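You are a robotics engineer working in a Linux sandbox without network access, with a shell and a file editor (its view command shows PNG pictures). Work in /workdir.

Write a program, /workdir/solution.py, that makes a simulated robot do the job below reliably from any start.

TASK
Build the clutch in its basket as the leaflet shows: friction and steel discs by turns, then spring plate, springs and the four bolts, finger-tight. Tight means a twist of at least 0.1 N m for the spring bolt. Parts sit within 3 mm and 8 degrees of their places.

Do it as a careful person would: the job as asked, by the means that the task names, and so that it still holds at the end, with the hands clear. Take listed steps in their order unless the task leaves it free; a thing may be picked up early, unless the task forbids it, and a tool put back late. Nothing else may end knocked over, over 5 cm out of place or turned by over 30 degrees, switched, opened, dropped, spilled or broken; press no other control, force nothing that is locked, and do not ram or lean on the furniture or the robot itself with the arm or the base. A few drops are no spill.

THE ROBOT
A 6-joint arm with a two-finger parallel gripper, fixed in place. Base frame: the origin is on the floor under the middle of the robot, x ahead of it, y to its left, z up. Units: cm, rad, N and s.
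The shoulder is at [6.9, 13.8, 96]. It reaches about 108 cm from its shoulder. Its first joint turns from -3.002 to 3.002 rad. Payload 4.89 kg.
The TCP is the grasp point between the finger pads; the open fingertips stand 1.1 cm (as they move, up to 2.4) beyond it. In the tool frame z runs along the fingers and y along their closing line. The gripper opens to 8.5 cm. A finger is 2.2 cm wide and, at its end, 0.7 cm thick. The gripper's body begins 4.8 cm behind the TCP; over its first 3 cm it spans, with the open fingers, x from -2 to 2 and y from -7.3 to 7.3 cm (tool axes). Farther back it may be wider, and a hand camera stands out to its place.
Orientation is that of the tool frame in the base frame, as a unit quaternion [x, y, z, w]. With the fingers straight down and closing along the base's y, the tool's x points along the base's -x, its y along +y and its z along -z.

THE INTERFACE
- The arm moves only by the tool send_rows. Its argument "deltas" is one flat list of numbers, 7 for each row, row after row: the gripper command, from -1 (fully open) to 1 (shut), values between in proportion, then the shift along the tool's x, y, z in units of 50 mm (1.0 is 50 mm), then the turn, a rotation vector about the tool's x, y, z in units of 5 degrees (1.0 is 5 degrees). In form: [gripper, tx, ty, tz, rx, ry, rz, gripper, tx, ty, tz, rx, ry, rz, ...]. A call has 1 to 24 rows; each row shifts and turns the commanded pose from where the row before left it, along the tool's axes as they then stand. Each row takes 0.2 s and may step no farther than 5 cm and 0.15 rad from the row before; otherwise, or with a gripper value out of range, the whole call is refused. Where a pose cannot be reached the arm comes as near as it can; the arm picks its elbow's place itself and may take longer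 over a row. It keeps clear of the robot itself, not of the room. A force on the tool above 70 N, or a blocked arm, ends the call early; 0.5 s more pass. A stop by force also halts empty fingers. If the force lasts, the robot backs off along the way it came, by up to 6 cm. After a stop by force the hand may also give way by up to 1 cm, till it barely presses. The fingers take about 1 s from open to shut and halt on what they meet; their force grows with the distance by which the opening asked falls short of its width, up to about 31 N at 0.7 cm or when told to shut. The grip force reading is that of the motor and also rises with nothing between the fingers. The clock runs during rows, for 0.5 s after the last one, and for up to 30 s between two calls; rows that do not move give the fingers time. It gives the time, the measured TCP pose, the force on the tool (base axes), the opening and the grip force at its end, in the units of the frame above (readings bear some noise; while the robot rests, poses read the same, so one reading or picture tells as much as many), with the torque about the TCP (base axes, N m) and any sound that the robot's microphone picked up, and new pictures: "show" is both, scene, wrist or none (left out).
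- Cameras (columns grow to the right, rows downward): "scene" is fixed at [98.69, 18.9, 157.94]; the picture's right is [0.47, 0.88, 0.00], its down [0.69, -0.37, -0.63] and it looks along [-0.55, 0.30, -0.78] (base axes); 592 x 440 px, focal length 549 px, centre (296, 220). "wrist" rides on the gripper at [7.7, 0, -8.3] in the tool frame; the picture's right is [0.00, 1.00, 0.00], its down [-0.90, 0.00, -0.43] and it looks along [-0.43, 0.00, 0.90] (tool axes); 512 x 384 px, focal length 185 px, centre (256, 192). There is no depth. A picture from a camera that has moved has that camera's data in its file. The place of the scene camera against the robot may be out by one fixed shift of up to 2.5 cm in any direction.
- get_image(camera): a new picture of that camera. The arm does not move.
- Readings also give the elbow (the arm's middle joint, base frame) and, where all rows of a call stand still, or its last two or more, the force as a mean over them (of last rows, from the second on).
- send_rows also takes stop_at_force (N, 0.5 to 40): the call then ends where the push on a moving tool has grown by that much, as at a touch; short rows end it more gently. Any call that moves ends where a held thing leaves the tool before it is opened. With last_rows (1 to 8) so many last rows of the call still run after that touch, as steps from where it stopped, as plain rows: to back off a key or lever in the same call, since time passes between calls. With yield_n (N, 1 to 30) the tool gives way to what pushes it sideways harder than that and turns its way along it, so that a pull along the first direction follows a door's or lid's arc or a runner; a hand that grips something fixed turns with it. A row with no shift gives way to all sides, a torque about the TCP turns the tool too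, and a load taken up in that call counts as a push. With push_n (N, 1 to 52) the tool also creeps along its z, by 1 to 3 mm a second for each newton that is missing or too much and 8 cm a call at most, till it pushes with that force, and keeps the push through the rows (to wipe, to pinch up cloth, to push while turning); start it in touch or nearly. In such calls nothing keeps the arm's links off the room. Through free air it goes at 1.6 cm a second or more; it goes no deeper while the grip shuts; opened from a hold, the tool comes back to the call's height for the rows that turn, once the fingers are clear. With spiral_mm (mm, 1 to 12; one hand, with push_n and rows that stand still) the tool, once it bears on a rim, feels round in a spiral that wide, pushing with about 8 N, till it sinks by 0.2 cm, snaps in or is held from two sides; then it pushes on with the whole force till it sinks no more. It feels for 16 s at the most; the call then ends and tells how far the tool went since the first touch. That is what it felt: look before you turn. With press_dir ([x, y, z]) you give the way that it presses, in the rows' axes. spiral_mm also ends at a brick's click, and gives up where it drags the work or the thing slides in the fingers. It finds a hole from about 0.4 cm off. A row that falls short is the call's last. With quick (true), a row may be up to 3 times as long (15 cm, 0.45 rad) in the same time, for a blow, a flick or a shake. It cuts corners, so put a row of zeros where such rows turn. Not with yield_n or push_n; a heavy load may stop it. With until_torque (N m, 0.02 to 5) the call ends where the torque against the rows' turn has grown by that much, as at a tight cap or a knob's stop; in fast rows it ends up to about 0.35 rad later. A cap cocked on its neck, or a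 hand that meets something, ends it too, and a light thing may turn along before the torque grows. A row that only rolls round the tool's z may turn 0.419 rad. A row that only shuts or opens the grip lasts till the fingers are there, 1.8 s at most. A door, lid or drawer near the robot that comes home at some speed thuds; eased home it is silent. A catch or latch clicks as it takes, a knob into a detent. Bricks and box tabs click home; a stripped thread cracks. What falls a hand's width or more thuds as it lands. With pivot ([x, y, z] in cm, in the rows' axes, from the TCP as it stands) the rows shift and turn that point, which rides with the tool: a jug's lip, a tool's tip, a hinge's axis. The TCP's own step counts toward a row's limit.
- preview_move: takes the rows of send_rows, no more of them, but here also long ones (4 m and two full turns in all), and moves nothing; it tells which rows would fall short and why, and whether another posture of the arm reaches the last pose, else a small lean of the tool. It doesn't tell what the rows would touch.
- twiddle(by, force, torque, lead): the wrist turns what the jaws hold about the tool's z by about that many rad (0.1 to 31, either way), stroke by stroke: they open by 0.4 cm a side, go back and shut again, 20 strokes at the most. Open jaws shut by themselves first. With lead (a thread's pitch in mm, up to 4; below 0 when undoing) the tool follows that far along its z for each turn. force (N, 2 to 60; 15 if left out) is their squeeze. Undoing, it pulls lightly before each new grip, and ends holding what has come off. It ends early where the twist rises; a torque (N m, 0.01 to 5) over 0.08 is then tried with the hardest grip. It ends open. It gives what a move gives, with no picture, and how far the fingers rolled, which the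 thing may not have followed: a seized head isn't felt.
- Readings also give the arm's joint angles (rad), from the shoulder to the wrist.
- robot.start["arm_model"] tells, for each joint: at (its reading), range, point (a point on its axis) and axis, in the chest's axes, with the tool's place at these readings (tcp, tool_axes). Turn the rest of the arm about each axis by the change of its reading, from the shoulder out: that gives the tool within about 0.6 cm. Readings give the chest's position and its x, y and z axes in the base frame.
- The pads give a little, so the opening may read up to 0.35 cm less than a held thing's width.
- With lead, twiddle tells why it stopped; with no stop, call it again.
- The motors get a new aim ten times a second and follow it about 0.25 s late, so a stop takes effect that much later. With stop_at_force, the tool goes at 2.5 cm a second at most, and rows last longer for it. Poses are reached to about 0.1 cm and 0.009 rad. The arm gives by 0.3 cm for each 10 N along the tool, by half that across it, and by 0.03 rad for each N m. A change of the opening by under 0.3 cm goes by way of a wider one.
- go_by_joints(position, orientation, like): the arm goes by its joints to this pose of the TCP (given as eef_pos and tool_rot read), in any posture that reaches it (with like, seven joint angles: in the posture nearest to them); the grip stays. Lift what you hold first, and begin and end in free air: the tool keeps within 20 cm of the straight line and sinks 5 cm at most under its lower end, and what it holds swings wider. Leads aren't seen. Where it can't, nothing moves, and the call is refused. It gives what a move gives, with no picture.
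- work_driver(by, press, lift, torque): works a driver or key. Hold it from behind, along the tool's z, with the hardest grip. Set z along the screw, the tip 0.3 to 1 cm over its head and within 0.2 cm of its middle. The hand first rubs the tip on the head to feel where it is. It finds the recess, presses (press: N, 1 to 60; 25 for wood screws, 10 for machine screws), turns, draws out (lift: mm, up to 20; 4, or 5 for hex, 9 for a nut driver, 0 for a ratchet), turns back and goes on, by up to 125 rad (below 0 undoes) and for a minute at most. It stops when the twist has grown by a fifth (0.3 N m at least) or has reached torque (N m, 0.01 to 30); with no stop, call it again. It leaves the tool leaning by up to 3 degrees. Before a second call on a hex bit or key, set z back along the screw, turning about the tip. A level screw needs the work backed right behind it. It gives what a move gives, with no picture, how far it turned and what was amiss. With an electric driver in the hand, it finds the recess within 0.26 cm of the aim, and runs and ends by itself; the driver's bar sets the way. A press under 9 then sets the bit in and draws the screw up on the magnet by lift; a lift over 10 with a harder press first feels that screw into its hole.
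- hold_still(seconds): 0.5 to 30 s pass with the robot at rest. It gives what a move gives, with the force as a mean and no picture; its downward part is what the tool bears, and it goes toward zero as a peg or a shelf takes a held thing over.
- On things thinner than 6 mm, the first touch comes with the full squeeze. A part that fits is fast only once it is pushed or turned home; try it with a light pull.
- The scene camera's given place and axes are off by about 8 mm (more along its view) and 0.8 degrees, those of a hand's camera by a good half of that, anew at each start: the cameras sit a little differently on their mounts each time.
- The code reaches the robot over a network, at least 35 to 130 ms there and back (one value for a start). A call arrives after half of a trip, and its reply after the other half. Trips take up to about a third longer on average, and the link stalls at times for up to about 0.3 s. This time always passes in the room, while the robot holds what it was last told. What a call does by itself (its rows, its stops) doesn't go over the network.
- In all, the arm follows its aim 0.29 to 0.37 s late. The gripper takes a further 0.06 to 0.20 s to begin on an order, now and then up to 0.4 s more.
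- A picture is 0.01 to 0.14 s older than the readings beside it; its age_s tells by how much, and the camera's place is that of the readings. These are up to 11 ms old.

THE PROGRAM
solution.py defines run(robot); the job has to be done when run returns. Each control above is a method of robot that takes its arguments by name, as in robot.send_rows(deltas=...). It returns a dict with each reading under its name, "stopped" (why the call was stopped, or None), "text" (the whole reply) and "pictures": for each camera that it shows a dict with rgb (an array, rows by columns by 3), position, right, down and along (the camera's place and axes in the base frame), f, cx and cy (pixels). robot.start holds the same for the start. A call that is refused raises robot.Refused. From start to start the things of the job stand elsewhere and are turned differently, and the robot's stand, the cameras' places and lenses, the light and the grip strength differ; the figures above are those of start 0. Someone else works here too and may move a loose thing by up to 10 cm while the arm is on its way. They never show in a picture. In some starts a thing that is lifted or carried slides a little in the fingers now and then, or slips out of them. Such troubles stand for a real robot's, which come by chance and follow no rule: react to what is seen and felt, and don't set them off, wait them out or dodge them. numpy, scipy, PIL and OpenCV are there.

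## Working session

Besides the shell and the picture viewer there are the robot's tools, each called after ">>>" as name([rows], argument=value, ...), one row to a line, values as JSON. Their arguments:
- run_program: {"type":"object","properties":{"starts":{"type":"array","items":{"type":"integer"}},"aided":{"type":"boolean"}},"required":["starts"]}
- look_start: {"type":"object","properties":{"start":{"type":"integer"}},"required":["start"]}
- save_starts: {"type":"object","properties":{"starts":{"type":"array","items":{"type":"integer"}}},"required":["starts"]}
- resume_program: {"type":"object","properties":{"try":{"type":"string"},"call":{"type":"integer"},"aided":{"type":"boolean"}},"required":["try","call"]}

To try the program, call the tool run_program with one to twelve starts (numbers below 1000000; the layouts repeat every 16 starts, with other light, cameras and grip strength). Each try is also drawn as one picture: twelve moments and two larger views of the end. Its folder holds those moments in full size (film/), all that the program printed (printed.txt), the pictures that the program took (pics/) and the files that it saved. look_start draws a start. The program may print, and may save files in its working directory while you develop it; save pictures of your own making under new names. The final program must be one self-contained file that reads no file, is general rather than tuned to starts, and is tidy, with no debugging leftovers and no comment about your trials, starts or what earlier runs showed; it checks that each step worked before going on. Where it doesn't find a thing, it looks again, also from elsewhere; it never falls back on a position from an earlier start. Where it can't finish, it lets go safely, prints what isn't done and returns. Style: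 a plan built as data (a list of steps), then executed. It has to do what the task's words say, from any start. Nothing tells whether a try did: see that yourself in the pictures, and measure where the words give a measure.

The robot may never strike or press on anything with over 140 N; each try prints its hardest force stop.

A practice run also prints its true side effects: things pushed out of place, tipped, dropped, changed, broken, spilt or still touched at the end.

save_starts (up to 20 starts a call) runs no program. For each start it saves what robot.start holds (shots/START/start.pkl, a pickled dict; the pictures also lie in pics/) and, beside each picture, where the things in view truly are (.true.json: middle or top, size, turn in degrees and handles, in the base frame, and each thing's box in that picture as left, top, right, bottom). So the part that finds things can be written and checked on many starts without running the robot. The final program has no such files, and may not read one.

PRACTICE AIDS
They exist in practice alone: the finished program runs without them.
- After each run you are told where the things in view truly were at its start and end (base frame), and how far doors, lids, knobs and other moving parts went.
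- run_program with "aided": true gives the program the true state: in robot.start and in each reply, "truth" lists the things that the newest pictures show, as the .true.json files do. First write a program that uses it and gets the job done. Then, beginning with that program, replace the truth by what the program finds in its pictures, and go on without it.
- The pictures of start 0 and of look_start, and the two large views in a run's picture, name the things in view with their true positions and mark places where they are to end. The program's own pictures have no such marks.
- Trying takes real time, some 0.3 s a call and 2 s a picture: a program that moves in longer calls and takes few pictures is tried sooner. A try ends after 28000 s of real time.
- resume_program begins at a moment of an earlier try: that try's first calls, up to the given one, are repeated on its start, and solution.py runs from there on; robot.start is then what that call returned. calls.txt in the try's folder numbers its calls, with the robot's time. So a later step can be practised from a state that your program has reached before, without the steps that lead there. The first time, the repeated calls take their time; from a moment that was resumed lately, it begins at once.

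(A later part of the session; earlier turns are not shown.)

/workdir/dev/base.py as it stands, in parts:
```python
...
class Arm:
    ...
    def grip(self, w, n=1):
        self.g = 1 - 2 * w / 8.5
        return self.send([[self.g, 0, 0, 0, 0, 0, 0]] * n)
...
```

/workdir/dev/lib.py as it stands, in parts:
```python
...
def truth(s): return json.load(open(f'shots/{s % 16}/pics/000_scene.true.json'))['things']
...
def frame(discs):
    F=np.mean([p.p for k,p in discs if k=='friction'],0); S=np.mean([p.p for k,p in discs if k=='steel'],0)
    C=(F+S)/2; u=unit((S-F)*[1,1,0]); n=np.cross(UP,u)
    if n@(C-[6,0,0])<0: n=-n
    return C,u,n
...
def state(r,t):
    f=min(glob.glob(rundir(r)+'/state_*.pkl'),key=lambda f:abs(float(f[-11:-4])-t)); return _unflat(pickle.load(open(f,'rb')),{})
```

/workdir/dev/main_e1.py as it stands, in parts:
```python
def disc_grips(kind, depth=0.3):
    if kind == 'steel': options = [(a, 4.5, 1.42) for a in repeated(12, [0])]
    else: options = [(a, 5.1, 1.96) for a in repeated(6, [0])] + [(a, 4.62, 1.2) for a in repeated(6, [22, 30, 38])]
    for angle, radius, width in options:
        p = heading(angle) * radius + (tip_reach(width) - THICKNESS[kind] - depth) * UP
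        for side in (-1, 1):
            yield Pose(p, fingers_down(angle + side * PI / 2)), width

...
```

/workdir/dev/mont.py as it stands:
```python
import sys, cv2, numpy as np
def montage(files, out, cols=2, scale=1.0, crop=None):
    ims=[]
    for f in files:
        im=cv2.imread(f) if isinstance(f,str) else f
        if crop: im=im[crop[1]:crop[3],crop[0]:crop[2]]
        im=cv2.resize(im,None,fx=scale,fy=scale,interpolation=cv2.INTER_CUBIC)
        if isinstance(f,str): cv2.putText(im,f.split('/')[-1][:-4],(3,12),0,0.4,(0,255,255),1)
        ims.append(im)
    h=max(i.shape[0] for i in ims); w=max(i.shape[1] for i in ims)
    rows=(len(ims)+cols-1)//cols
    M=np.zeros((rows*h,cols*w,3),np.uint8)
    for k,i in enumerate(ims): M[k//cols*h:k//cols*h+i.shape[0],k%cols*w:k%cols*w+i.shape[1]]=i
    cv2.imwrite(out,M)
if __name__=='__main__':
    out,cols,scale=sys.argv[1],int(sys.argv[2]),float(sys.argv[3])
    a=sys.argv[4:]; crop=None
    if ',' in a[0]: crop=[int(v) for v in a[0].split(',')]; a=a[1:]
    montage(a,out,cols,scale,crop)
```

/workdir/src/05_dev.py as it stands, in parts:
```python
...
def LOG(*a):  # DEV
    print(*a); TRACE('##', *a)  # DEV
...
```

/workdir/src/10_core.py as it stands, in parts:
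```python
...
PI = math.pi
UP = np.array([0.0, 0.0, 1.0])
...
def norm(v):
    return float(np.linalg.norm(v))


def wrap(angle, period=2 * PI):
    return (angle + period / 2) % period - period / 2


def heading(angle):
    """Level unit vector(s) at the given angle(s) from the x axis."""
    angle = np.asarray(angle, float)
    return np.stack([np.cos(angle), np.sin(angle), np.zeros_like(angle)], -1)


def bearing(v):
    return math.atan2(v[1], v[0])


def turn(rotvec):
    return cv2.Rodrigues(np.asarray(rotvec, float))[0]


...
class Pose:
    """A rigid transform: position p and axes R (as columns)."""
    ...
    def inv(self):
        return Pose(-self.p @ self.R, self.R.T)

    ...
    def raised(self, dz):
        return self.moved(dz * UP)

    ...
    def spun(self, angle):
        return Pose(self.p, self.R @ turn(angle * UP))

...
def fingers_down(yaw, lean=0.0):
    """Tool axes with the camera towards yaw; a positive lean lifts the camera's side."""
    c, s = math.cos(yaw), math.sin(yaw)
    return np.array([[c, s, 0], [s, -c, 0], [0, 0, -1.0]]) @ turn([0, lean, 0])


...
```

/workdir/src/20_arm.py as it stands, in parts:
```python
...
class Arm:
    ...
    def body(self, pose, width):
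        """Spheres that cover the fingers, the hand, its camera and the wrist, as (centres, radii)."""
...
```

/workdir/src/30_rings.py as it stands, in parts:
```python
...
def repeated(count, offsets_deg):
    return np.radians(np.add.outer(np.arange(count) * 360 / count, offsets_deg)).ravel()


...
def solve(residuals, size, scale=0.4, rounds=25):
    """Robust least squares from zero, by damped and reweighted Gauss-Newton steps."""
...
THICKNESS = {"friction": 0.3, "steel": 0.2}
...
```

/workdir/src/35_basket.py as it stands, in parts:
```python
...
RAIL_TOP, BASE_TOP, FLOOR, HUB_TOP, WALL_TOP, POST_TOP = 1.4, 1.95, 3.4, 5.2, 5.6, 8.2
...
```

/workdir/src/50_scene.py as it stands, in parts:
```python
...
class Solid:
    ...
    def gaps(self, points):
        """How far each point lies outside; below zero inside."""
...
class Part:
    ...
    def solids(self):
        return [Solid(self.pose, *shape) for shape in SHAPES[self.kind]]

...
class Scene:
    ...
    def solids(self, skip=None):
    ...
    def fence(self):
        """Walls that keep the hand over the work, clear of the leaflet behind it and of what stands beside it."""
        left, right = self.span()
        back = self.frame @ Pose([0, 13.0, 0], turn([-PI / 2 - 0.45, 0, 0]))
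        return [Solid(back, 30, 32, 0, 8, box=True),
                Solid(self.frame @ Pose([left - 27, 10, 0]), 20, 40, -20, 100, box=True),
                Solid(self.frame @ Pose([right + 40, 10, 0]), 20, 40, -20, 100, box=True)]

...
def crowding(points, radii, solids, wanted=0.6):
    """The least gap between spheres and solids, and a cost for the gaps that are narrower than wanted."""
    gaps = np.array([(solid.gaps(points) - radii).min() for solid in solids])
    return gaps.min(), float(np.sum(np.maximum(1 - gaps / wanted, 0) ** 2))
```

```bash
cd /workdir && cat src/45_flat.py src/50_scene.py src/60_survey.py dev/main_e1.py dev/lib.py dev/build.py dev/t_s.py dev/t_f.py dev/t_list.py
```

```text
# ---------------------------------------------------------------- the spring plate, the boards and the holder

HOLE_RADIUS = 0.6
OUTLINES["plate"] = Outline(circle(DISC_RADIUS, repeated(48, [0])),
                            *[circle(HOLE_RADIUS, repeated(12, [0]), 0.0, True, post[:2]) for post in POSTS])
BOARD, HOLDER = (14.5, 14.5, 0.0, 0.6), (8.8, 5.0, 0.0, 1.9)
SLOT_OFFSET, RAIL_OFFSET = 7.2, 2.8


def mosaic(views, grid, z, feature):
    """A feature of the colours, laid on the plane at height z and averaged over the views."""
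    total, count = 0.0, 1e-3
    for view in views:
        rgb, seen = grid.rectify(view, z, cv2.GaussianBlur(view.rgb, (0, 0), 0.8))
        weight = seen * np.maximum(-unit(grid.points(z) - view.pose.p)[..., 2], 0) ** 4
        total, count = total + weight * feature(sum(chroma(rgb)) / 2), count + weight
    return (total / count).astype(np.float32)


def correlate(image, grid, *terms):
    """At each cell, a weighted sum of the image's means over sets of offsets."""
    size = int(max(np.abs(offsets[:, :2]).max() for _, offsets in terms) / grid.step) + 1
    kernel = np.zeros((2 * size + 1,) * 2, np.float32)
    for weight, offsets in terms:
        cells = np.rint(offsets[:, :2] / grid.step).astype(int) + size
        np.add.at(kernel, (cells[:, 1], cells[:, 0]), weight / len(offsets))
    return cv2.filter2D(image, -1, kernel, borderType=cv2.BORDER_CONSTANT)


def plate_scores(views, grid, z):
    grey = mosaic(views, grid, z, lambda warmth: np.exp(-((warmth + 0.05) / 0.11) ** 2))
    inside = np.multiply.outer([1.5, 3.4, 3.8, 4.4], heading(repeated(36, [0]))).reshape(-1, 3)
    return correlate(grey, grid, (1, inside), (-1, 6.2 * heading(repeated(48, [0]))))


def fit_plate(views, pose, spread=(0.5, 0.5, 0.4, 0.15, 0.15), known=False, hidden=None):
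    """The plate's pose, with its holes where the basket has its posts, and the share of its edges that were met."""
    if not known:
        pose, _ = fit_outline(views, OUTLINES["plain"], pose, (*spread, 1e-5), (10, 7, 5, 3), hidden)
        pose = pose.spun(harmonic(views, pose, 4, [2.4, 2.8], lambda a, b: log_grey(a + b)))
    return fit_outline(views, OUTLINES["plate"], pose, (*spread, 0.1), (4, 3, 2, 1.5), hidden)


def fit_box(views, box, pose):
    outline = Outline(rectangle(box[0], box[1], box[3]))
    return fit_outline(views, outline, pose, (0.5, 0.5, 1e-5, 1e-5, 1e-5, 0.05), (5, 3, 2))[0]


def find_boxes(views, grid, bench, box, count):
    """The poses of wooden slabs of this size on the bench."""
    wood = mosaic(views, grid, bench + box[3], lambda warmth: np.clip(warmth / 0.2, -1, 0.5))
    points, normals = rectangle(box[0], box[1], spacing=grid.step)
    yaws = np.arange(0, PI / 2 if box[0] == box[1] else PI, 0.5 / box[0])
    scores = np.array([correlate(wood, grid, (1, spun(points - 0.6 * normals)), (-1, spun(points + 0.6 * normals)))
                       for spun in (level([0, 0, 0], yaw) for yaw in yaws)])
    found = []
    for score, point in peaks(scores.max(0), grid, bench, 0.6, 1.5 * box[1], count):
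        column, row = np.rint(grid.cell(point)).astype(int)
        pose = fit_box(views, box, level(point, yaws[scores[:, row, column].argmax()]))
        TRACE('box', box, round(score, 2), pose.p.round(2), round(math.degrees(pose.yaw), 1))  # DEV
        found.append(pose)
    return found


# ---------------------------------------------------------------- what stands on the bench

class Solid:
    """A ring (inner and outer radius) or a box (half sizes) between two heights in its own frame."""

    def __init__(self, pose, a, b, bottom, top, box=False):
        self.pose, self.a, self.b, self.bottom, self.top, self.box = pose, a, b, bottom, top, box

    def gaps(self, points):
        """How far each point lies outside; below zero inside."""
        x, y, z = np.moveaxis((points - self.pose.p) @ self.pose.R, -1, 0)
        sides = [np.maximum(self.bottom - z, z - self.top)]
        if self.box:
            sides += [np.abs(x) - self.a, np.abs(y) - self.b]
        else:
            radius = np.hypot(x, y)
            sides.append(np.maximum(self.a - radius, radius - self.b) if self.a else radius - self.b)
        sides = np.array(sides)
        return np.linalg.norm(np.maximum(sides, 0), axis=0) + np.minimum(sides.max(0), 0)


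class Part:
    def __init__(self, kind, pose):
        self.kind, self.pose = kind, pose

    def solids(self):
        return [Solid(self.pose, *shape) for shape in SHAPES[self.kind]]

    def points(self):
        """Points on its edges, in its own frame."""
        return np.vstack([radius * heading(repeated(int(8 + 8 * radius), [0])) + z * UP
                          for inner, outer, *heights in SHAPES[self.kind]
                          for radius in np.arange(outer, max(inner, 0.1), -1.1) for z in heights])


class Scene:
    """The bench as last seen. Its frame stands under the basket's axis, with y away from the robot."""

    def __init__(self, basket, shoulder):
        self.frame = basket if basket.R[:, 1] @ (basket.p - shoulder) > 0 else basket.spun(PI)
        self.z = basket.p[2]
        self.boards, self.holders, self.loose, self.fitted = [], [], [], []

    def aligned(self, pose, period):
        """The pose, turned by whole periods to face as the scene's frame does."""
        return level(pose.p, self.frame.yaw + wrap(pose.yaw - self.frame.yaw, period))

    def slots(self):
        return [board @ Pose([x, y, RAIL_TOP]) for board in self.boards
                for x in (-SLOT_OFFSET, SLOT_OFFSET) for y in (-SLOT_OFFSET, SLOT_OFFSET)]

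    def span(self):
        """How far the work reaches to the left and to the right of the basket."""
        ends = [self.frame.inv()(board.p)[0] + side * BOARD[0] for board in self.boards for side in (-1, 1)]
        return min(ends + [-40.0]), max(ends + [40.0])

    def contains(self, points):
        x, y, _ = self.frame.inv()(points).T
        left, right = self.span()
        return (x > left - 1) & (x < right + 8) & (y > -32) & (y < 14)

    def basket_solids(self):
        rings = [(0, 6.6, BASE_TOP, FLOOR), (5.35, 5.75, FLOOR, WALL_TOP), (3.27, 3.9, FLOOR, HUB_TOP), (0, 0.9, FLOOR, 4.4)]
        return ([Solid(self.frame, 7.5, 7.5, 0, BASE_TOP, box=True)] + [Solid(self.frame, *ring) for ring in rings]
                + [Solid(self.frame @ Pose(post), 0, 0.5, FLOOR, POST_TOP) for post in POSTS])

    def solids(self, skip=None):
        solids = [Solid(self.frame, 200, 200, -20, 0, box=True)] + self.basket_solids()
        for board in self.boards:
            solids.append(Solid(board, *BOARD, box=True))
            solids += [Solid(board @ Pose([x + dx, 0, 0]), 0.35, 14.0, 0, RAIL_TOP, box=True)
                       for x in (-SLOT_OFFSET, SLOT_OFFSET) for dx in (-RAIL_OFFSET, RAIL_OFFSET)]
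        for holder in self.holders:
            solids.append(Solid(holder, *HOLDER, box=True))
            solids += [Solid(holder @ Pose([x, 2.4, 0]), 0, 0.45, 0, 2.8) for x in (-6.9, -2.3, 2.3, 6.9)]
        return solids + [solid for part in self.loose + self.fitted if part is not skip for solid in part.solids()]

    def fence(self):
        """Walls that keep the hand over the work, clear of the leaflet behind it and of what stands beside it."""
        left, right = self.span()
        back = self.frame @ Pose([0, 13.0, 0], turn([-PI / 2 - 0.45, 0, 0]))
        return [Solid(back, 30, 32, 0, 8, box=True),
                Solid(self.frame @ Pose([left - 27, 10, 0]), 20, 40, -20, 100, box=True),
                Solid(self.frame @ Pose([right + 40, 10, 0]), 20, 40, -20, 100, box=True)]

    def hider(self, skip, near, radius=12.0):
        """A test of whether the things near a place hide points from a view."""
        solids = [solid for solid in self.solids(skip)[1:] if solid.gaps(near) < radius]

        def hidden(view, points):
            path = points + np.multiply.outer(np.arange(0.4, 7, 0.35), unit(view.pose.p - points))
            close = [solid for solid in solids if solid.gaps(path[::4]).min() < 1.0]
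            return np.any([np.zeros(len(points))] + [(solid.gaps(path) < 0.03).any(0) for solid in close], 0)

        return hidden


def crowding(points, radii, solids, wanted=0.6):
    """The least gap between spheres and solids, and a cost for the gaps that are narrower than wanted."""
    gaps = np.array([(solid.gaps(points) - radii).min() for solid in solids])
    return gaps.min(), float(np.sum(np.maximum(1 - gaps / wanted, 0) ** 2))


# ---------------------------------------------------------------- finding the work

def layout(discs, shoulder):
    """A frame between the two stocks of discs, with x towards the steel ones and y away from the robot."""
    friction, steel = (np.mean([pose.p for k, pose in discs if k == kind], 0) for kind in ("friction", "steel"))
    frame = level((friction + steel) / 2, bearing(steel - friction))
    return frame if frame.R[:, 1] @ (frame.p - shoulder) > 0 else frame.spun(PI)


def glance(arm, frame, x, y, height, yaw=0.0, lean=0.0):
    """A hand picture of a point of the frame's plane; at yaw 0 the camera is on the robot's side."""
    goal = arm.viewpoint(frame([x, y, 0]), frame.p[2] + height, frame.yaw - PI / 2 + yaw, lean)
    arm.go(*arm.route(goal, frame.p[2] + 12.5), rest=2, show="wrist")
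    return arm.picture()


def find_stock(arm):
    """A first hand picture of the discs, with the discs in it."""
    shoulder, view = arm.reach.shoulder, arm.picture("scene")
    z = shoulder[2] - 20
    discs = first_sight(view, Grid(view.on_plane(view.centre, z), 70, 0.3), z)
    frames = [layout(discs, shoulder)] if len({kind for kind, _ in discs}) == 2 else []
    frames += [level(shoulder + 60 * heading(angle) - 20 * UP, angle - PI / 2) for angle in (0.0, 0.5, 1.0, -0.5, -1.0)]
    for frame in frames:
        view = glance(arm, frame, 0, 0, 25, 0, 0.1)
        discs = first_sight(view, Grid(frame.p, 55, 0.3), frame.p[2])
        if len(discs) >= 4 and len({kind for kind, _ in discs}) == 2:
            return view, discs
    raise Trouble("the discs are not to be seen")


# Where the hand camera looks first: x, y, height, yaw and lean in the frame between the discs.
SURVEY = [(-12, 0, 13.5, -1.3, 0.5), (0, 7, 12.5, -1.5, 0.0), (-6, -11, 13.5, -0.3, 0.0), (8, -12, 13.5, 0.4, 0.0),
          (0, 7, 12.5, 1.4, 0.0), (14, 0, 12.5, 0.7, -0.3), (27, 6, 14.5, 0.0, 0.0)]


def survey(arm):
    """Calibrates the hand camera and finds the basket, the furniture and the discs. Gives the scene and the pictures."""
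    first, discs = find_stock(arm)
    frame = layout(discs, arm.reach.shoulder)
    views = [first] + [glance(arm, frame, *place) for place in SURVEY]
    arm.fix, height, discs = calibrate(views, discs)
    bench = height - RAIL_TOP
    for yaw in (0.0, -1.0, 1.0):
        near = sorted(views, key=lambda view: norm(view.pose.p - frame([0, 9, 20])))[:4]
        basket, share = fit_basket(views, spot_basket(near, frame([0, 5, 0]), 16, bench)[1])
        LOG('basket', basket.p.round(2), round(math.degrees(basket.yaw), 2), round(share, 2), 'bench', round(bench, 2), 'fix', arm.fix.p.round(2))  # DEV
        if share > 0.45:
            break
        views.append(glance(arm, frame, 0, 7, 14, yaw))
    else:
        raise Trouble("the basket is not to be seen")
    arm.gains = grey_gains(near, basket)
    for view in views:
        view.rgb = view.rgb * arm.gains
    scene = Scene(basket, arm.reach.shoulder)
    grid = Grid(frame.p, 50, 0.4)
    scene.boards = [scene.aligned(pose, PI / 2) for pose in find_boxes(views, grid, scene.z, BOARD, 2)]
    scene.holders = [scene.aligned(pose, PI) for pose in find_boxes(views, grid, scene.z, HOLDER, 1)]
    scene.loose = [Part(kind, pose) for kind, pose in discs]
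    return scene, views

def disc_grips(kind, depth=0.3):
    if kind == 'steel': options = [(a, 4.5, 1.42) for a in repeated(12, [0])]
    else: options = [(a, 5.1, 1.96) for a in repeated(6, [0])] + [(a, 4.62, 1.2) for a in repeated(6, [22, 30, 38])]
    for angle, radius, width in options:
        p = heading(angle) * radius + (tip_reach(width) - THICKNESS[kind] - depth) * UP
        for side in (-1, 1):
            yield Pose(p, fingers_down(angle + side * PI / 2)), width

class Job: pass

def travel(job, goal, **o):
    job.arm.go(*job.arm.route(goal, job.scene.z + 12.5), **o)

def look(job, goal):
    travel(job, goal, rest=2, show='wrist')
    return job.arm.picture()

def do_disc(job, kind):
    arm, scene = job.arm, job.scene
    front = scene.frame.yaw - PI / 2
    part = min((p for p in scene.loose if p.kind == kind), key=lambda p: norm(p.pose.p - scene.frame.p))
    best = None
    for grip, width in disc_grips(kind):
        tool = part.pose @ grip
        if not arm.reach.allows(tool.raised(3), 1.0): continue
        gap, cost = crowding(*arm.body(tool, width + 0.9), scene.solids(part) + scene.fence())
        cost += abs(wrap(bearing(tool.R[:, 0]) - front)) * 0.3
        if gap > 0.1 and (best is None or cost < best[0]): best = cost, grip, width
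    _, grip, width = best; LOG('grip', width, grip.p.round(2))
    arm.opening = width + 1.0
    v1 = look(job, (part.pose @ grip).raised(9))
    v2 = look(job, (part.pose @ grip).raised(3))
    old = part.pose
    pose, share = fit_disc([v1, v2], kind, part.pose, (0.5, 0.5, 0.1, 0.02, 0.02), True)
    LOG(kind, 'seen', (pose.p - old.p).round(2), round(math.degrees(wrap(pose.yaw - old.yaw)), 1), round(math.degrees(pose.tilt), 1), round(share, 2))
    part.pose = level(pose.p, pose.yaw).at_height(scene.z + RAIL_TOP + THICKNESS[kind])
    tool = part.pose @ grip
    arm.go(tool.raised(0.8), rest=1)
    arm.settle(tool.raised(0.8), across=0.1)
    stop = arm.move(arm.aim.raised(-0.8), step=0.2, stop_at_force=3)
    LOG('down', stop, (arm.pose.p - tool.p).round(2), arm.force)
    arm.set_grip(width - 0.5)
    LOG('gripped', arm.width, (arm.pose.p - tool.p).round(2), arm.force, arm.reading['grasp_force'])
    held = arm.pose.inv() @ part.pose
    arm.go(arm.aim.raised(1.5), step=0.75)
    v = look(job, arm.aim.raised(8))
    def measure(v, held):
        pose, share = fit_disc([v], kind, v.tool @ held, (0.3, 0.3, 0.2, 0.05, 0.05), True)
        new = v.tool.inv() @ pose; d = grip @ new
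        LOG('in hand', d.p.round(3), np.degrees(rotvec_of(d.R)).round(2), round(share, 2), arm.width)
        return new
    held = measure(v, held)
    scene.loose.remove(part)
    best = None
    under = (HUB_TOP if width > 1.8 else WALL_TOP) + THICKNESS[kind] + 0.3
    for k in range(12):
        goal = (scene.frame @ Pose([0, 0, under])).spun(k * PITCH[kind])
        tool = goal @ held.inv()
        if not arm.reach.allows(tool.raised(4), 1.0): continue
        gap, cost = crowding(*arm.body(tool.raised(0.7), width + 0.9), scene.solids(part) + scene.fence())
        cost += abs(wrap(bearing(tool.R[:, 0]) - front)) * 0.3
        if gap > 0.1 and (best is None or cost < best[0]): best = cost, goal
    goal = best[1]
    v = look(job, (goal @ held.inv()).raised(4.0))
    held = measure(v, held)
    tool = goal @ held.inv()
    h = 0.6 if width > 1.8 else 0.3
    arm.go(tool.raised(h), step=1.5, rest=2)
    err = arm.settle(tool.raised(h), held.p, upward=0.2)
    arm.picture()
    stop = arm.move(arm.aim.raised(-h - 0.2), step=0.2, stop_at_force=3)
    now = arm.pose @ held
    LOG('lowered', stop, (now.p - goal.p).round(2), np.degrees(rotvec_of(now.R @ goal.R.T)).round(2), arm.force)
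    arm.set_grip(width + 0.6, show='wrist'); arm.picture()
    LOG('released', arm.width, arm.reading.get('sound'))
    v = look(job, arm.aim.raised(6))
    job.stack += THICKNESS[kind]
    # feel the height
    arm.opening = 8.3
    probe = Pose(scene.frame([0, 0, FLOOR + job.stack + tip_reach(8.3)]), fingers_down(front))
    arm.go(probe.at_height(scene.z + 12), rest=2)
    arm.go(probe.at_height(scene.z + WALL_TOP + 2.2), step=2, rest=1)
    arm.settle(probe.at_height(scene.z + WALL_TOP + 2.2), across=0.1, upward=0.3)
    stop = arm.move(probe.raised(-0.4).moved((arm.aim.p - probe.p) * [1, 1, 0]), step=0.3, stop_at_force=4)
    LOG('felt', stop, (arm.pose.p - probe.p).round(2), arm.force, arm.width)
    arm.go(arm.aim.at_height(scene.z + 12.5))

def run(robot):
    job = LOAD(robot)
    if not job:
        job = Job(); job.arm = Arm(robot); job.scene, views = survey(job.arm); job.stack = 0; job.k = 0
    while job.k < 7:
        SAVE(job)
        do_disc(job, ['friction', 'steel'][job.k % 2]); job.k += 1
    SAVE(job)
import sys, glob, pickle, json, time, os
sys.path.insert(0, 'dev')
from mont import montage
def TRACE(*a): pass
def LOG(*a): print(*a)
def KEEP(*a): pass
def SAVE(*a): pass
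exec(''.join(l for l in open('src/05_dev.py').read().split('def _flat')[1].join(['def _flat','']).split('def SAVE')[0]))
for _f in sorted(glob.glob('src/[1-8]*.py')): exec(compile(open(_f).read(), _f, 'exec'))
def loadv(f):
    d = pickle.load(open(f, 'rb'))
    v = View(d['picture'], Pose(*d['fix']), d['width']); v.tool = Pose(*d['tool']); v.truth = d['truth']; v.name = f; v.rgb = v.rgb * d.get('gains', 1); v.time = d['time']
    if 'hand_mask' in globals(): v.free = hand_mask(v)
    return v
def loadrun(r): return [loadv(f) for f in sorted(glob.glob(r + '/v*.pkl'))]
def bgr(im): return np.ascontiguousarray(np.clip(im, 0, 255).astype(np.uint8)[:, :, ::-1])
def truth(s): return json.load(open(f'shots/{s % 16}/pics/000_scene.true.json'))['things']
RUNS = {int(r.split('start')[1]): r for r in glob.glob('runs/00[78]_*')}
def survey(s):
    vs=loadrun(RUNS[s]); p,R,h,discs=pickle.load(open('dev/cals.pkl','rb'))[s]
    for v in vs: v.fix=Pose(p,R); v.free=hand_mask(v)
    return vs,h,[(k,Pose(p,R)) for k,p,R in discs]
def frame(discs):
    F=np.mean([p.p for k,p in discs if k=='friction'],0); S=np.mean([p.p for k,p in discs if k=='steel'],0)
    C=(F+S)/2; u=unit((S-F)*[1,1,0]); n=np.cross(UP,u)
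    if n@(C-[6,0,0])<0: n=-n
    return C,u,n
def draw(im,v,pts,col=(0,255,0),sc=1,off=(0,0)):
    for q in v.project(pts).reshape(-1,2):
        x,y=(q-off+0.5)*sc-0.5
        if -5<x<im.shape[1]+5 and -5<y<im.shape[0]+5: cv2.circle(im,(int(round(x*16)),int(round(y*16))),12,col,-1,cv2.LINE_AA,4)
def zoom(v,point,half=60,sc=4,pts=(),cols=((0,255,0),(0,0,255),(255,0,255),(255,255,0))):
    c=np.rint(v.project(point)).astype(int)
    im=cv2.copyMakeBorder(bgr(v.rgb),600,600,600,600,0); c=np.clip(c,-400,900)
    im=cv2.resize(im[c[1]-half+600:c[1]+half+600,c[0]-half+600:c[0]+half+600],None,fx=sc,fy=sc,interpolation=cv2.INTER_CUBIC)
    for p,col in zip(pts,cols): draw(im,v,p,col,sc,c-half)
    return im
def basket_of(s): return Pose(*pickle.load(open('dev/baskets.pkl','rb'))[s])
def survey2(s):
    vs,h,discs=survey(s); B=basket_of(s); g=grey_gains(vs,B)
    for v in vs: v.rgb=v.rgb*g
    return vs,h,discs,B
def taxis(t): return t['tilt']

def rundir(r): return glob.glob('runs/'+r+'*')[0]
def V(r,k): return loadv(rundir(r)+'/v%03d.pkl'%k)
def state(r,t):
    f=min(glob.glob(rundir(r)+'/state_*.pkl'),key=lambda f:abs(float(f[-11:-4])-t)); return _unflat(pickle.load(open(f,'rb')),{})
"""build.py [main] [--resume run time] [--final]"""
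import sys,glob,re
a=sys.argv[1:]
main=a[0] if a and not a[0].startswith('--') else None
fs=sorted(glob.glob('/workdir/src/*.py'))
if main: fs=[f for f in fs if '/9' not in f]+[main]
s=''.join(open(f).read() for f in fs)
if '--resume' in a:
    run,t=a[a.index('--resume')+1:][:2]; run=glob.glob('/workdir/runs/'+run+'*')[0]
    f=min(glob.glob(run+'/state_*.pkl'),key=lambda f:abs(float(f[-11:-4])-float(t))); t=float(f[-11:-4])
    s=s.replace('RESUME = None','RESUME = '+repr(open(f,'rb').read()))
    calls=[l.split() for l in open(run+'/calls.txt')]; c=min(calls,key=lambda c:abs(float(c[1])-t))
    print('resume',run.split('/')[-1],'call',c[0],c[1],'state',t)
if '--final' in a:
    s=''.join(l for l in s.splitlines(True) if not l.rstrip().endswith('# DEV'))
open('/workdir/solution.py','w').write(s); compile(s,'solution.py','exec'); print(len(s.splitlines()),'lines')
exec(open('dev/lib.py').read())
ims=[]
for s in sorted(RUNS):
    vs,h,discs,B=survey2(s); T=truth(s); C,u,n=frame(discs)
    off=np.median([p.p[:2]-min((t for t in T if k in t['name']),key=lambda t:norm(p.p[:2]-t['centre'][:2]))['centre'][:2] for k,p in discs],0)
    allowed=lambda p:(np.abs((p-C)@u)<38)&((p-B.p)@n<11)&((p-B.p)@n>-35)
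    for kind,name in(('spring','clutch spring'),('bolt','spring bolt')):
        t0=time.time(); F=find_small(vs,kind,h-1.4+np.arange(0.7,4.1,0.3),allowed)
        print(s,kind,len(F),round(time.time()-t0,1))
        for p,q in F:
            t=min((t for t in T if t['name']==name),key=lambda t:norm(p.p-t['centre']))
            e=p.p-t['centre']-[*off,h-75.4]
            bad=np.abs(e).max()>0.17 or abs(math.degrees(p.tilt)-t['tilt'])>6
            print('     ',e.round(2),'tilt',round(math.degrees(p.tilt)),t['tilt'],round(q,2),'<<<' if bad else '')
            if bad: ims+= [zoom(v,p.p,22,5,[p(np.vstack(rims(kind)))]) for v in vs[1:5]]
if ims: montage(ims[:48],'m1.png',8)
exec(open('dev/lib.py').read())
TRACE=print
ims=[]; out={}
for s in sorted(RUNS):
    vs,h,discs,B=survey2(s); T=truth(s); C,u,n=frame(discs); t0=time.time()
    g=Grid(C,50,0.4); bench=h-1.4
    boards=find_boxes(vs,g,bench,BOARD,2); holder=find_boxes(vs,g,bench,HOLDER,1)
    sc=plate_scores(vs,g,bench+2); P=g.points(0)
    sc[(np.linalg.norm((P-B.p)[...,:2],axis=2)<8)]=0
    pk=peaks(sc,g,bench+2,0,5,2)
    near=sorted(vs,key=lambda v:norm(v.pose.p-pk[0][1]))
    p,sh=fit_plate(vs,level(pk[0][1]))
    t=[t for t in T if 'plate' in t['name']][0]
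    print(s,'plate',[round(q,2) for q,_ in pk],(p([0,0,0.55])-t['centre']).round(2),round(math.degrees(p.tilt),1),t['tilt'],round(math.degrees(wrap(p.yaw-math.radians(t['yaw']),PI/2)),1),round(sh,2),round(time.time()-t0,1))
    im=cv2.resize(bgr(vs[0].rgb),None,fx=1.3,fy=1.3,interpolation=cv2.INTER_CUBIC)
    for b in boards: draw(im,vs[0],b(rectangle(*BOARD[:2],0.4)[0]),sc=1.3)
    for b in holder: draw(im,vs[0],b(rectangle(*HOLDER[:2],1.9)[0]),sc=1.3)
    draw(im,vs[0],p(OUTLINES['plate'].points),(0,0,255),sc=1.3)
    ims.append(im[:330]); out[s]=[(b.p,b.R) for b in boards+holder+[p]]
montage(ims,'m0.png',3); pickle.dump(out,open('dev/flat.pkl','wb'))
exec(open('dev/lib.py').read())
for s in range(16):
    T=truth(s)
    print('--',s)
    for t in T:
        if 'disc' in t['name'] and t['tilt']==0: continue
        print('   ',t['name'][-6:],t['centre'],'yaw',t['yaw'],'tilt',t['tilt'],t['foot_top_z'], '' if not ('spring'==t['name'][-6:] and t['tilt']==0 and t['foot_top_z'][0]==75.9) else 'peg')
```

View /workdir/start0/pics/000_scene.png

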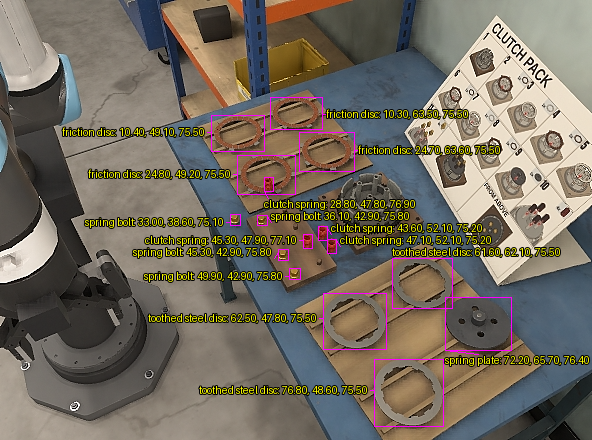

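View /workdir/start0/pics/000_wrist.png

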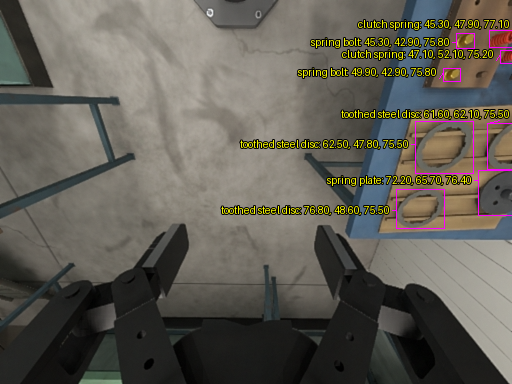

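```bash
cd /workdir && cat > dev/t_list2.py <<'EOF'
exec(open('dev/lib.py').read())
for s in range(16):
    T=truth(s)
    F=[t for t in T if 'friction' in t['name']]; S=[t for t in T if 'steel' in t['name']]
    print('--',s,[ (t['name'],t['centre']) for t in T if 'basket' in t['name']])
    yaw=-PI/4 if s in(1,2,3) else 0
    for t in T:
        if 'disc' in t['name'] and t['tilt']==0: continue
        c=np.array(t['centre']); f=np.mean([q['centre'] for q in F],0); 
        d=(c-f)@turn(yaw*UP)
        if ('spring'==t['name'][-6:] and t['tilt']==0 and abs(t['foot_top_z'][0]-75.9)<.06) or ('bolt' in t['name'] and t['tilt']<3 and abs(c[2]-75.8)<.1): continue
        print('   ',t['name'][-6:],d[:2].round(1),c[2],'yaw',t['yaw'],'tilt',t['tilt'])
print(T[0])
EOF
python3 dev/t_list2.py; cat runs/011_start15/printed.txt | tail -20; cat runs/011_start15/trace.txt | tail
```

```text
-- 0 []
     plate [54.6  9.4] 76.4 yaw -76.0 tilt 9
    spring [11.2 -8.6] 76.9 yaw 132.0 tilt 0
    spring [26.  -4.2] 75.2 yaw -164.0 tilt 0
    spring [29.6 -4.2] 75.2 yaw 164.0 tilt 0
    g bolt [ 15.4 -17.8] 75.1 yaw 26.0 tilt 0
-- 1 []
     plate [54.   1.1] 76.6 yaw 97.0 tilt 1
    spring [17.9  1.1] 75.2 yaw -13.0 tilt 0
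    spring [26.3 -0.5] 75.2 yaw -11.0 tilt 0
    spring [29.8 -0.1] 75.2 yaw 50.0 tilt 0
    spring [33.   3.8] 77.2 yaw -115.0 tilt 0
    g bolt [ 19.7 -16. ] 75.1 yaw 122.0 tilt 0
    g bolt [ 29.2 -15.8] 75.1 yaw 4.0 tilt 180
    g bolt [ 33.7 -14.4] 75.1 yaw 175.0 tilt 0
-- 2 []
     plate [49.3  9.3] 76.5 yaw -44.0 tilt 10
    spring [17.5 -2.6] 75.2 yaw 122.0 tilt 0
    spring [25.  -1.3] 77.2 yaw 87.0 tilt 0
    spring [27.1 -5.4] 75.2 yaw -119.0 tilt 0
    spring [36.  -7.2] 75.2 yaw 138.0 tilt 0
    g bolt [ 22.4 -20.6] 75.1 yaw -90.0 tilt 180
    g bolt [ 29.6 -19. ] 75.1 yaw 67.0 tilt 0
    g bolt [ 35.3 -19.1] 75.1 yaw -37.0 tilt 0
-- 3 []
     plate [63.6  2.4] 76.3 yaw 170.0 tilt 12
    spring [20.9 -0.4] 75.2 yaw 167.0 tilt 0
    spring [41.3 -4.2] 76.8 yaw 37.0 tilt 11
    g bolt [ 45.7 -15.9] 75.1 yaw -64.0 tilt 0
-- 4 []
     plate [60.1 15.4] 76.4 yaw -156.0 tilt 15
    spring [19.4  0.6] 74.8 yaw 1.0 tilt 90
    spring [22.   1.4] 74.8 yaw -180.0 tilt 90
    spring [32.6  3.5] 77.2 yaw -87.0 tilt 0
    spring [38.2  2.6] 75.8 yaw -49.0 tilt 0
    g bolt [ 19.8 -14.6] 75.1 yaw -142.0 tilt 0
-- 5 []
     plate [47.6 -3.1] 76.6 yaw 17.0 tilt 0
    spring [10.2 -7.7] 76.6 yaw -130.0 tilt 0
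    g bolt [ 20.6 -17.6] 75.1 yaw -146.0 tilt 0
    g bolt [ 24.8 -13.5] 75.8 yaw -44.0 tilt 6
    g bolt [ 26.9 -18.8] 75.1 yaw -23.0 tilt 0
    g bolt [ 35.  -16.9] 75.0 yaw 140.0 tilt 110
-- 6 []
     plate [57.6 10.8] 76.3 yaw 74.0 tilt 8
    spring [21.2 -5.6] 75.2 yaw 110.0 tilt 0
    spring [32.2 -4.1] 75.2 yaw -57.0 tilt 0
    g bolt [ 18.6 -18. ] 75.1 yaw 119.0 tilt 0
    g bolt [ 25.2 -19.8] 75.1 yaw 166.0 tilt 0
    g bolt [ 36.8 -18.9] 75.1 yaw 2.0 tilt 0
-- 7 []
     plate [54.6  5.4] 76.6 yaw -14.0 tilt 2
    spring [11.2 -8.8] 76.9 yaw 6.0 tilt 0
    spring [27.6 -0.2] 75.2 yaw -94.0 tilt 0
    spring [31.2  0.8] 74.8 yaw 178.0 tilt 90
    spring [37.4  3.2] 74.8 yaw -93.0 tilt 90
    g bolt [ 20.4 -15.9] 75.1 yaw 126.0 tilt 0
    g bolt [ 24.8 -14.6] 75.1 yaw -46.0 tilt 0
-- 8 []
     plate [62.5  9.6] 76.4 yaw -91.0 tilt 0
    spring [12.1 -2.4] 75.8 yaw 24.0 tilt 0
    spring [20.8  1.1] 77.2 yaw -145.0 tilt 0
    spring [27.8 -1.8] 74.8 yaw 179.0 tilt 90
    spring [39.1  0.5] 75.8 yaw -96.0 tilt 0
-- 9 []
     plate [52.4  6.1] 76.5 yaw -81.0 tilt 10
    spring [21.8 -5.8] 75.2 yaw -33.0 tilt 0
    spring [30.4 -3.4] 75.2 yaw -8.0 tilt 0
    spring [41.8 -3.1] 75.8 yaw -71.0 tilt 0
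    g bolt [ 23.2 -18.7] 75.1 yaw -46.0 tilt 0
    g bolt [ 36.  -18.7] 75.1 yaw 29.0 tilt 0
-- 10 []
     plate [54.2 14.3] 76.6 yaw 78.0 tilt 2
    spring [10.5 -7.3] 76.8 yaw 21.0 tilt 13
    spring [22.5  1.8] 75.2 yaw -151.0 tilt 0
    spring [31.1  2.9] 75.2 yaw 87.0 tilt 0
    spring [37.  -1.1] 74.8 yaw 87.0 tilt 90
    g bolt [ 19.7 -14.8] 75.1 yaw -14.0 tilt 0
    g bolt [ 27.8 -13.4] 75.1 yaw 164.0 tilt 0
    g bolt [ 39.4 -11.3] 75.1 yaw -76.0 tilt 0
-- 11 []
     plate [59.4  1.7] 76.6 yaw -137.0 tilt 1
    spring [19.8  0.2] 75.2 yaw -21.0 tilt 0
    spring [26.4 -0.6] 75.2 yaw -16.0 tilt 0
    spring [42.1 -6.2] 76.6 yaw 29.0 tilt 0
    g bolt [ 34.2 -16.6] 75.1 yaw 139.0 tilt 0
-- 12 []
     plate [49.1 13.1] 76.6 yaw 62.0 tilt 6
    spring [13.5 -9.5] 75.8 yaw -48.0 tilt 0
    spring [24.8  0.2] 75.2 yaw 85.0 tilt 0
    spring [39.6 -7.9] 75.8 yaw -156.0 tilt 0
    g bolt [ 27.6 -16. ] 75.1 yaw 0.0 tilt 0
    g bolt [ 22.5 -14.2] 75.1 yaw -83.0 tilt 0
    g bolt [ 33.2 -15.8] 75.1 yaw -152.0 tilt 0
    g bolt [ 42.6 -15.1] 75.1 yaw -87.0 tilt 0
-- 13 []
     plate [56.7 15.9] 76.4 yaw -95.0 tilt 0
    spring [17.1 -0.9] 75.2 yaw -114.0 tilt 0
    spring [25.7  0.1] 75.2 yaw -22.0 tilt 0
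    spring [38.8  1.1] 75.8 yaw 68.0 tilt 0
    g bolt [ 18.  -15.2] 75.1 yaw -5.0 tilt 0
    g bolt [ 37.7 -15.4] 75.1 yaw 172.0 tilt 0
-- 14 []
     plate [54.2  7.5] 76.6 yaw -26.0 tilt 1
    spring [17.6 -2.3] 74.8 yaw -107.0 tilt 90
    spring [31.8 -3.3] 75.2 yaw 2.0 tilt 0
    spring [37.8 -8.7] 74.8 yaw 91.0 tilt 90
    g bolt [ 18.8 -18.9] 75.1 yaw 140.0 tilt 0
    g bolt [ 26.6 -17.5] 75.1 yaw 90.0 tilt 0
    g bolt [ 41.1 -16.1] 75.1 yaw -37.0 tilt 0
-- 15 []
     plate [64.2  2.4] 76.4 yaw 148.0 tilt 0
    spring [23.2 -3.7] 74.8 yaw 1.0 tilt 90
    spring [32.2 -3.6] 75.2 yaw -150.0 tilt 0
    spring [37.6 -3. ] 75.2 yaw -153.0 tilt 0
    g bolt [ 19.5 -18.3] 75.1 yaw -111.0 tilt 0
{'name': 'friction disc', 'centre': [22.7, 49.1, 75.5], 'size': [11.9, 10.9, 0.3], 'yaw': 1.0, 'tilt': 0, 'foot_top_z': [75.4, 75.7], 'box': [258, 144, 307, 174]}
grip 1.2 [-0.64  4.58  1.83]
friction seen [-0.01  0.09  0.07] 0.2 1.3 0.94
down None [-0.04 -0.02  0.02] [-0.9  0.   0.5]
gripped 1.28 [-0.04 -0.01  0.02] [ 0.4 -1.  -0.6] 15.1
in hand [-0.069  0.15  -0.015] [-0.27  0.   -1.31] 0.88 1.28
Traceback (most recent call last):
  File "solution.py", line 1264, in run
    do_disc(job, ['friction', 'steel'][job.k % 2]); job.k += 1
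    ~~~~~~~^^^^^^^^^^^^^^^^^^^^^^^^^^^^^^^^^^^^^^^
  File "solution.py", line 1233, in do_disc
    goal = best[1]
           ~~~~^^^
TypeError: 'NoneType' object is not subscriptable
send 31.6 [22.9  68.24 78.35] [22.9, 68.31, 78.31] [0.3, 0.4, 1.0] 2.2 2.15  
settled 1 [0.005 0.003 0.011]
send 33.1 [22.9  68.24 77.55] [22.87, 68.29, 77.54] [-0.9, 0.0, 0.5] 2.2 2.15  
## down None [-0.04 -0.02  0.02] [-0.9  0.   0.5]
send 34.4 [22.9  68.24 77.55] [22.87, 68.3, 77.54] [0.4, -1.0, -0.6] 0.7 1.28  
## gripped 1.28 [-0.04 -0.01  0.02] [ 0.4 -1.  -0.6] 15.1
send 35.5 [22.9  68.24 79.05] [22.86, 68.2, 79.01] [-0.1, 0.3, -0.7] 0.7 1.28  
send 37.0 [22.9  68.24 87.05] [23.03, 68.13, 87.02] [-0.1, 0.2, 0.4] 0.7 1.28  
picture 2 37.0
## in hand [-0.069  0.15  -0.015] [-0.27  0.   -1.31] 0.88 1.28
```

```bash
cd /workdir && cat > dev/t_x.py <<'EOF'
exec(open('dev/lib.py').read())
exec(open('dev/main_e1.py').read())
job=state('011',24.5); arm,scene=job.arm,job.scene
print(scene.frame.p, scene.frame.yaw, [b.p for b in scene.boards])
width=1.2; grip=Pose(heading(math.radians(98))*4.62+(2.42-.6)*UP, fingers_down(math.radians(98-90)))
for k in range(6):
    goal=(scene.frame@Pose([0,0,WALL_TOP+.6])).spun(k*PI/3); tool=goal@grip
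    P,r=arm.body(tool.raised(.7),2.1)
    print(k,arm.reach.solve(tool.raised(4)),[(i,round((s.gaps(P)-r).min(),2), int((s.gaps(P)-r).argmin())) for i,s in enumerate(scene.solids()+scene.fence()) if (s.gaps(P)-r).min()<.6], len(P))
EOF
python3 dev/t_x.py
```

```text
[43.02149897 63.08197721 73.99088902] 0.0002818306528100186 [array([15.37191213, 56.27851337, 73.99088872]), array([69.66772531, 54.62220962, 73.9908885 ])]
0 (14.537339470694945, 0.9021341845702822, -2.3793666398318822) [(7, np.float64(0.16), 9)] 623
1 (18.709257205659235, 0.9174591675448345, 2.8719460991256596) [(7, np.float64(-0.28), 114)] 623
2 (22.41612874583226, 0.8689351515134142, 1.7762245318976406) [(8, np.float64(-0.27), 36)] 623
3 (21.708255010303255, 0.8050263543083626, 0.6651181834959895) [(9, np.float64(0.16), 9)] 623
4 (17.369830851789146, 0.7960748247580951, -0.39103089725087564) [(9, np.float64(-0.28), 114)] 623
5 (13.900298997482636, 0.8442799612334468, -1.3900233119721213) [(6, np.float64(-0.27), 36)] 623
```

```bash
cd /workdir && ls runs/011_start15 runs/011_start15/* | head -60; cat runs/010_start15/printed.txt | tail -30
```

```text
runs/011_start15/calls.txt
runs/011_start15/film.png
runs/011_start15/printed.txt
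runs/011_start15/solution.py
runs/011_start15/state_00024.3.pkl
runs/011_start15/trace.txt
runs/011_start15/v000.pkl
runs/011_start15/v001.pkl
runs/011_start15/v002.pkl

runs/011_start15:
calls.txt
film
film.png
pics
printed.txt
solution.py
state_00024.3.pkl
trace.txt
v000.pkl
v001.pkl
v002.pkl

runs/011_start15/film:
00_22s.png
01_22s.png
02_28s.png
03_28s.png
04_28s.png
05_28s.png
06_33s.png
07_33s.png
08_33s.png
09_33s.png
10_37s.png
11_37s.png

runs/011_start15/pics:
013_wrist.json
013_wrist.png
014_wrist.json
014_wrist.png
016_wrist.json
016_wrist.png
023_wrist.json
023_wrist.png
friction depth 0.44 squeeze 9 None w 1.93 1.93 f 21.0 [-0.05  0.15  0.06] [-0.3 -0.5 -0.3] 0.89
friction depth 0.16 squeeze 9 None w 1.97 1.97 f 21.2 [ 0.01  0.12 -0.  ] [ 0.1 -0.5  0. ] 0.95
friction depth 0.18 squeeze 0.35 None w 1.93 1.93 f 7.7 [-0.01  0.16 -0.03] [-0.1 -0.   0. ] 0.95
friction depth 0.04 squeeze 0.25 None w 1.95 1.95 f 5.2 [-0.03  0.16  0.05] [-0.1  0.  -0.4] 0.92
friction depth 0.03 squeeze 0.35 None w 1.98 1.98 f 7.9 [0.03 0.15 0.03] [ 0.1 -0.2  0.1] 0.92
friction depth -0.02 squeeze 0.5 None w 1.96 1.96 f 12.1 [-0.04  0.17  0.01] [-0.1 -0.2 -0.2] 0.92
friction depth 0.12 squeeze 9 None w 1.96 1.96 f 20.7 [-0.02  0.14  0.05] [ 0.  -0.  -0.1] 0.9
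steel depth 0.35 squeeze 9 None w 1.4 1.4 f 20.9 [ 0.03  0.04 -0.01] [ 0.4  0.3 -0.7] 0.95
steel depth 0.18 squeeze 9 None w 1.4 1.4 f 20.6 [0.01 0.03 0.02] [ 0.3  0.3 -1.1] 0.95
steel depth 0.19 squeeze 0.35 None w 1.42 1.42 f 8.6 [0.01 0.03 0.  ] [ 0.4  0.6 -0.2] 0.83
steel depth 0.04 squeeze 0.25 None w 1.39 1.39 f 6.3 [0.01 0.04 0.04] [ 0.3  0.2 -1.9] 0.93
steel depth 0.02 squeeze 0.35 None w 1.38 1.38 f 7.6 [-0.03  0.04  0.05] [ 0.5  0.2 -1.6] 0.95
steel depth -0.05 squeeze 0.5 None w 0.97 0.94 f 0.6 [ 0.1   0.04 -1.06] [10.4  3.3 -7.4] 0.47
steel depth 0.08 squeeze 9 None w 1.4 1.4 f 20.8 [-0.01  0.07  0.02] [ 0.5  0.4 -1.7] 0.93
```

```bash
cd /workdir && cat dev/main_e2.py | head -52 && python3 - <<'EOF'
s=open('dev/main_e1.py').read()
s=s.replace("""    if kind == 'steel': options = [(a, 4.5, 1.42) for a in repeated(12, [0])]
    else: options = [(a, 5.1, 1.96) for a in repeated(6, [0])] + [(a, 4.62, 1.2) for a in repeated(6, [22, 30, 38])]""",
"""    if kind == 'steel': options = [(a, 4.48, 1.40) for a in repeated(12, [-3, 0, 3])]
    else: options = [(a, 4.95, 1.96) for a in repeated(6, [-3, 0, 3])] + [(a, 4.5, 1.28) for a in repeated(6, [26, 30, 34])]""")
s=s.replace("def disc_grips(kind, depth=0.3)","def disc_grips(kind, depth=0.2)")
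s=s.replace("gap, cost = crowding(*arm.body(tool, width + 0.9), scene.solids(part) + scene.fence())\n","gap, cost = crowding(*arm.body(tool, width + 0.7), scene.solids(part) + scene.fence())\n        cost += 10 * abs(wrap(bearing(grip.p), PI / 6))\n")
s=s.replace("if gap > 0.1 and (best is None or cost < best[0]): best = cost, grip, width","if gap > 0.0 and (best is None or cost < best[0]): best = cost, grip, width")
s=s.replace("arm.opening = width + 1.0","arm.opening = width + 0.7")
s=s.replace("arm.body(tool.raised(0.7), width + 0.9)","arm.body(tool.raised(0.7), width + 0.6)")
s=s.replace("    job.stack += THICKNESS[kind]\n","    job.stack += THICKNESS[kind]\n    tell(job)\n")
s=s.replace("def do_disc","""def tell(job):
    for t in job.arm.robot.get_image(camera='wrist').get('truth', []):
        d = job.scene.frame.inv()(t['centre'])
        if norm(d[:2]) < 4: LOG('   true', t['name'], d.round(2), t['yaw'], t['tilt'], t['foot_top_z'])

def do_disc""")
open('dev/main_e1.py','w').write(s)
EOF
python3 dev/build.py dev/main_e1.py --resume 009 24.5
```

```text
def disc_grips(kind):
    inner, outer = (3.95, TAB_RADIUS) if kind == 'friction' else (3.73, DISC_RADIUS)
    width = outer - inner
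    for angle in np.arange(0, 2 * PI - 0.01, PITCH[kind]):
        p = heading(angle) * (inner + outer) / 2 + (tip_reach(width) - THICKNESS[kind] - 0.05) * UP
        for side in (-1, 1):
            yield Pose(p, fingers_down(angle + side * PI / 2)), width

class Job: pass

def travel(job, goal, **o):
    job.arm.go(*job.arm.route(goal, job.scene.z + 12.5), **o)

def look(job, goal):
    travel(job, goal, rest=2, show='wrist')
    return job.arm.picture()


def trial(job, part, depth, squeeze):
    arm, scene = job.arm, job.scene; kind = part.kind
    n = scene.frame.R[:, 1]
    grip, width = min(disc_grips(kind), key=lambda g: ((part.pose @ g[0]).p - part.pose.p) @ n + 0.1 * (part.pose @ g[0]).R[0, 0])
    grip = grip.raised(0.05 - depth)
    arm.opening = width + 0.9
    v2 = look(job, (part.pose @ grip).raised(3))
    pose, share = fit_disc([v2], kind, part.pose, (0.5, 0.5, 0.1, 0.02, 0.02), True)
    part.pose = level(pose.p, pose.yaw).at_height(scene.z + RAIL_TOP + THICKNESS[kind])
    tool = part.pose @ grip
    arm.go(tool.raised(0.8), rest=1)
    stop = arm.move(tool, step=0.3, stop_at_force=3)
    arm.settle(tool, across=0.12, upward=0.05)
    z = arm.pose.p[2] - tool.p[2]
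    arm.set_grip(max(0, width - squeeze))
    w = arm.width; f = arm.reading['grasp_force']
    arm.move(arm.aim.raised(2), step=1, rest=2, show='wrist'); v = arm.picture()
    held = grip.inv()
    pose, share = fit_disc([v], kind, v.tool @ held, (0.3, 0.3, 0.2, 0.05, 0.05), True)
    d = grip @ v.tool.inv() @ pose
    LOG(kind, 'depth', round(depth - z, 2), 'squeeze', squeeze, stop, 'w', w, arm.width, 'f', f, d.p.round(2), np.degrees(rotvec_of(d.R)).round(1), round(share, 2))
    if arm.width > 1:
        arm.move(tool.raised(0.05), step=0.6, stop_at_force=3)
    arm.set_grip(width + 0.9)
    arm.go(arm.aim.raised(3))

def run(robot):
    job = LOAD(robot); scene = job.scene
    F = min(scene.loose, key=lambda p: norm(p.pose.p - [8.3, 48.8, 75.5])); S = min(scene.loose, key=lambda p: norm(p.pose.p - [62.6, 47.2, 75.5]))
    for part in (F, S):
        for depth, squeeze in [(0.4, 9), (0.2, 9), (0.2, 0.35), (0.0, 0.25), (0.0, 0.35), (0.0, 0.5), (0.1, 9)]:
            trial(job, part, depth, squeeze)
resume 009_start15 call 8 24.5 state 24.5
1272 lines
```

```bash
cd /workdir && sed -i "s/LOG('in hand', d.p.round(3),/LOG('in hand', new.p.round(3), d.p.round(3),/; s/(a, 4.95, 1.96)/(a, 5.05, 1.96)/; s/(a, 4.5, 1.28)/(a, 4.6, 1.28)/" dev/main_e1.py && python3 dev/build.py dev/main_e1.py --resume 009 24.5
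```

```text
resume 009_start15 call 8 24.5 state 24.5
1272 lines
```

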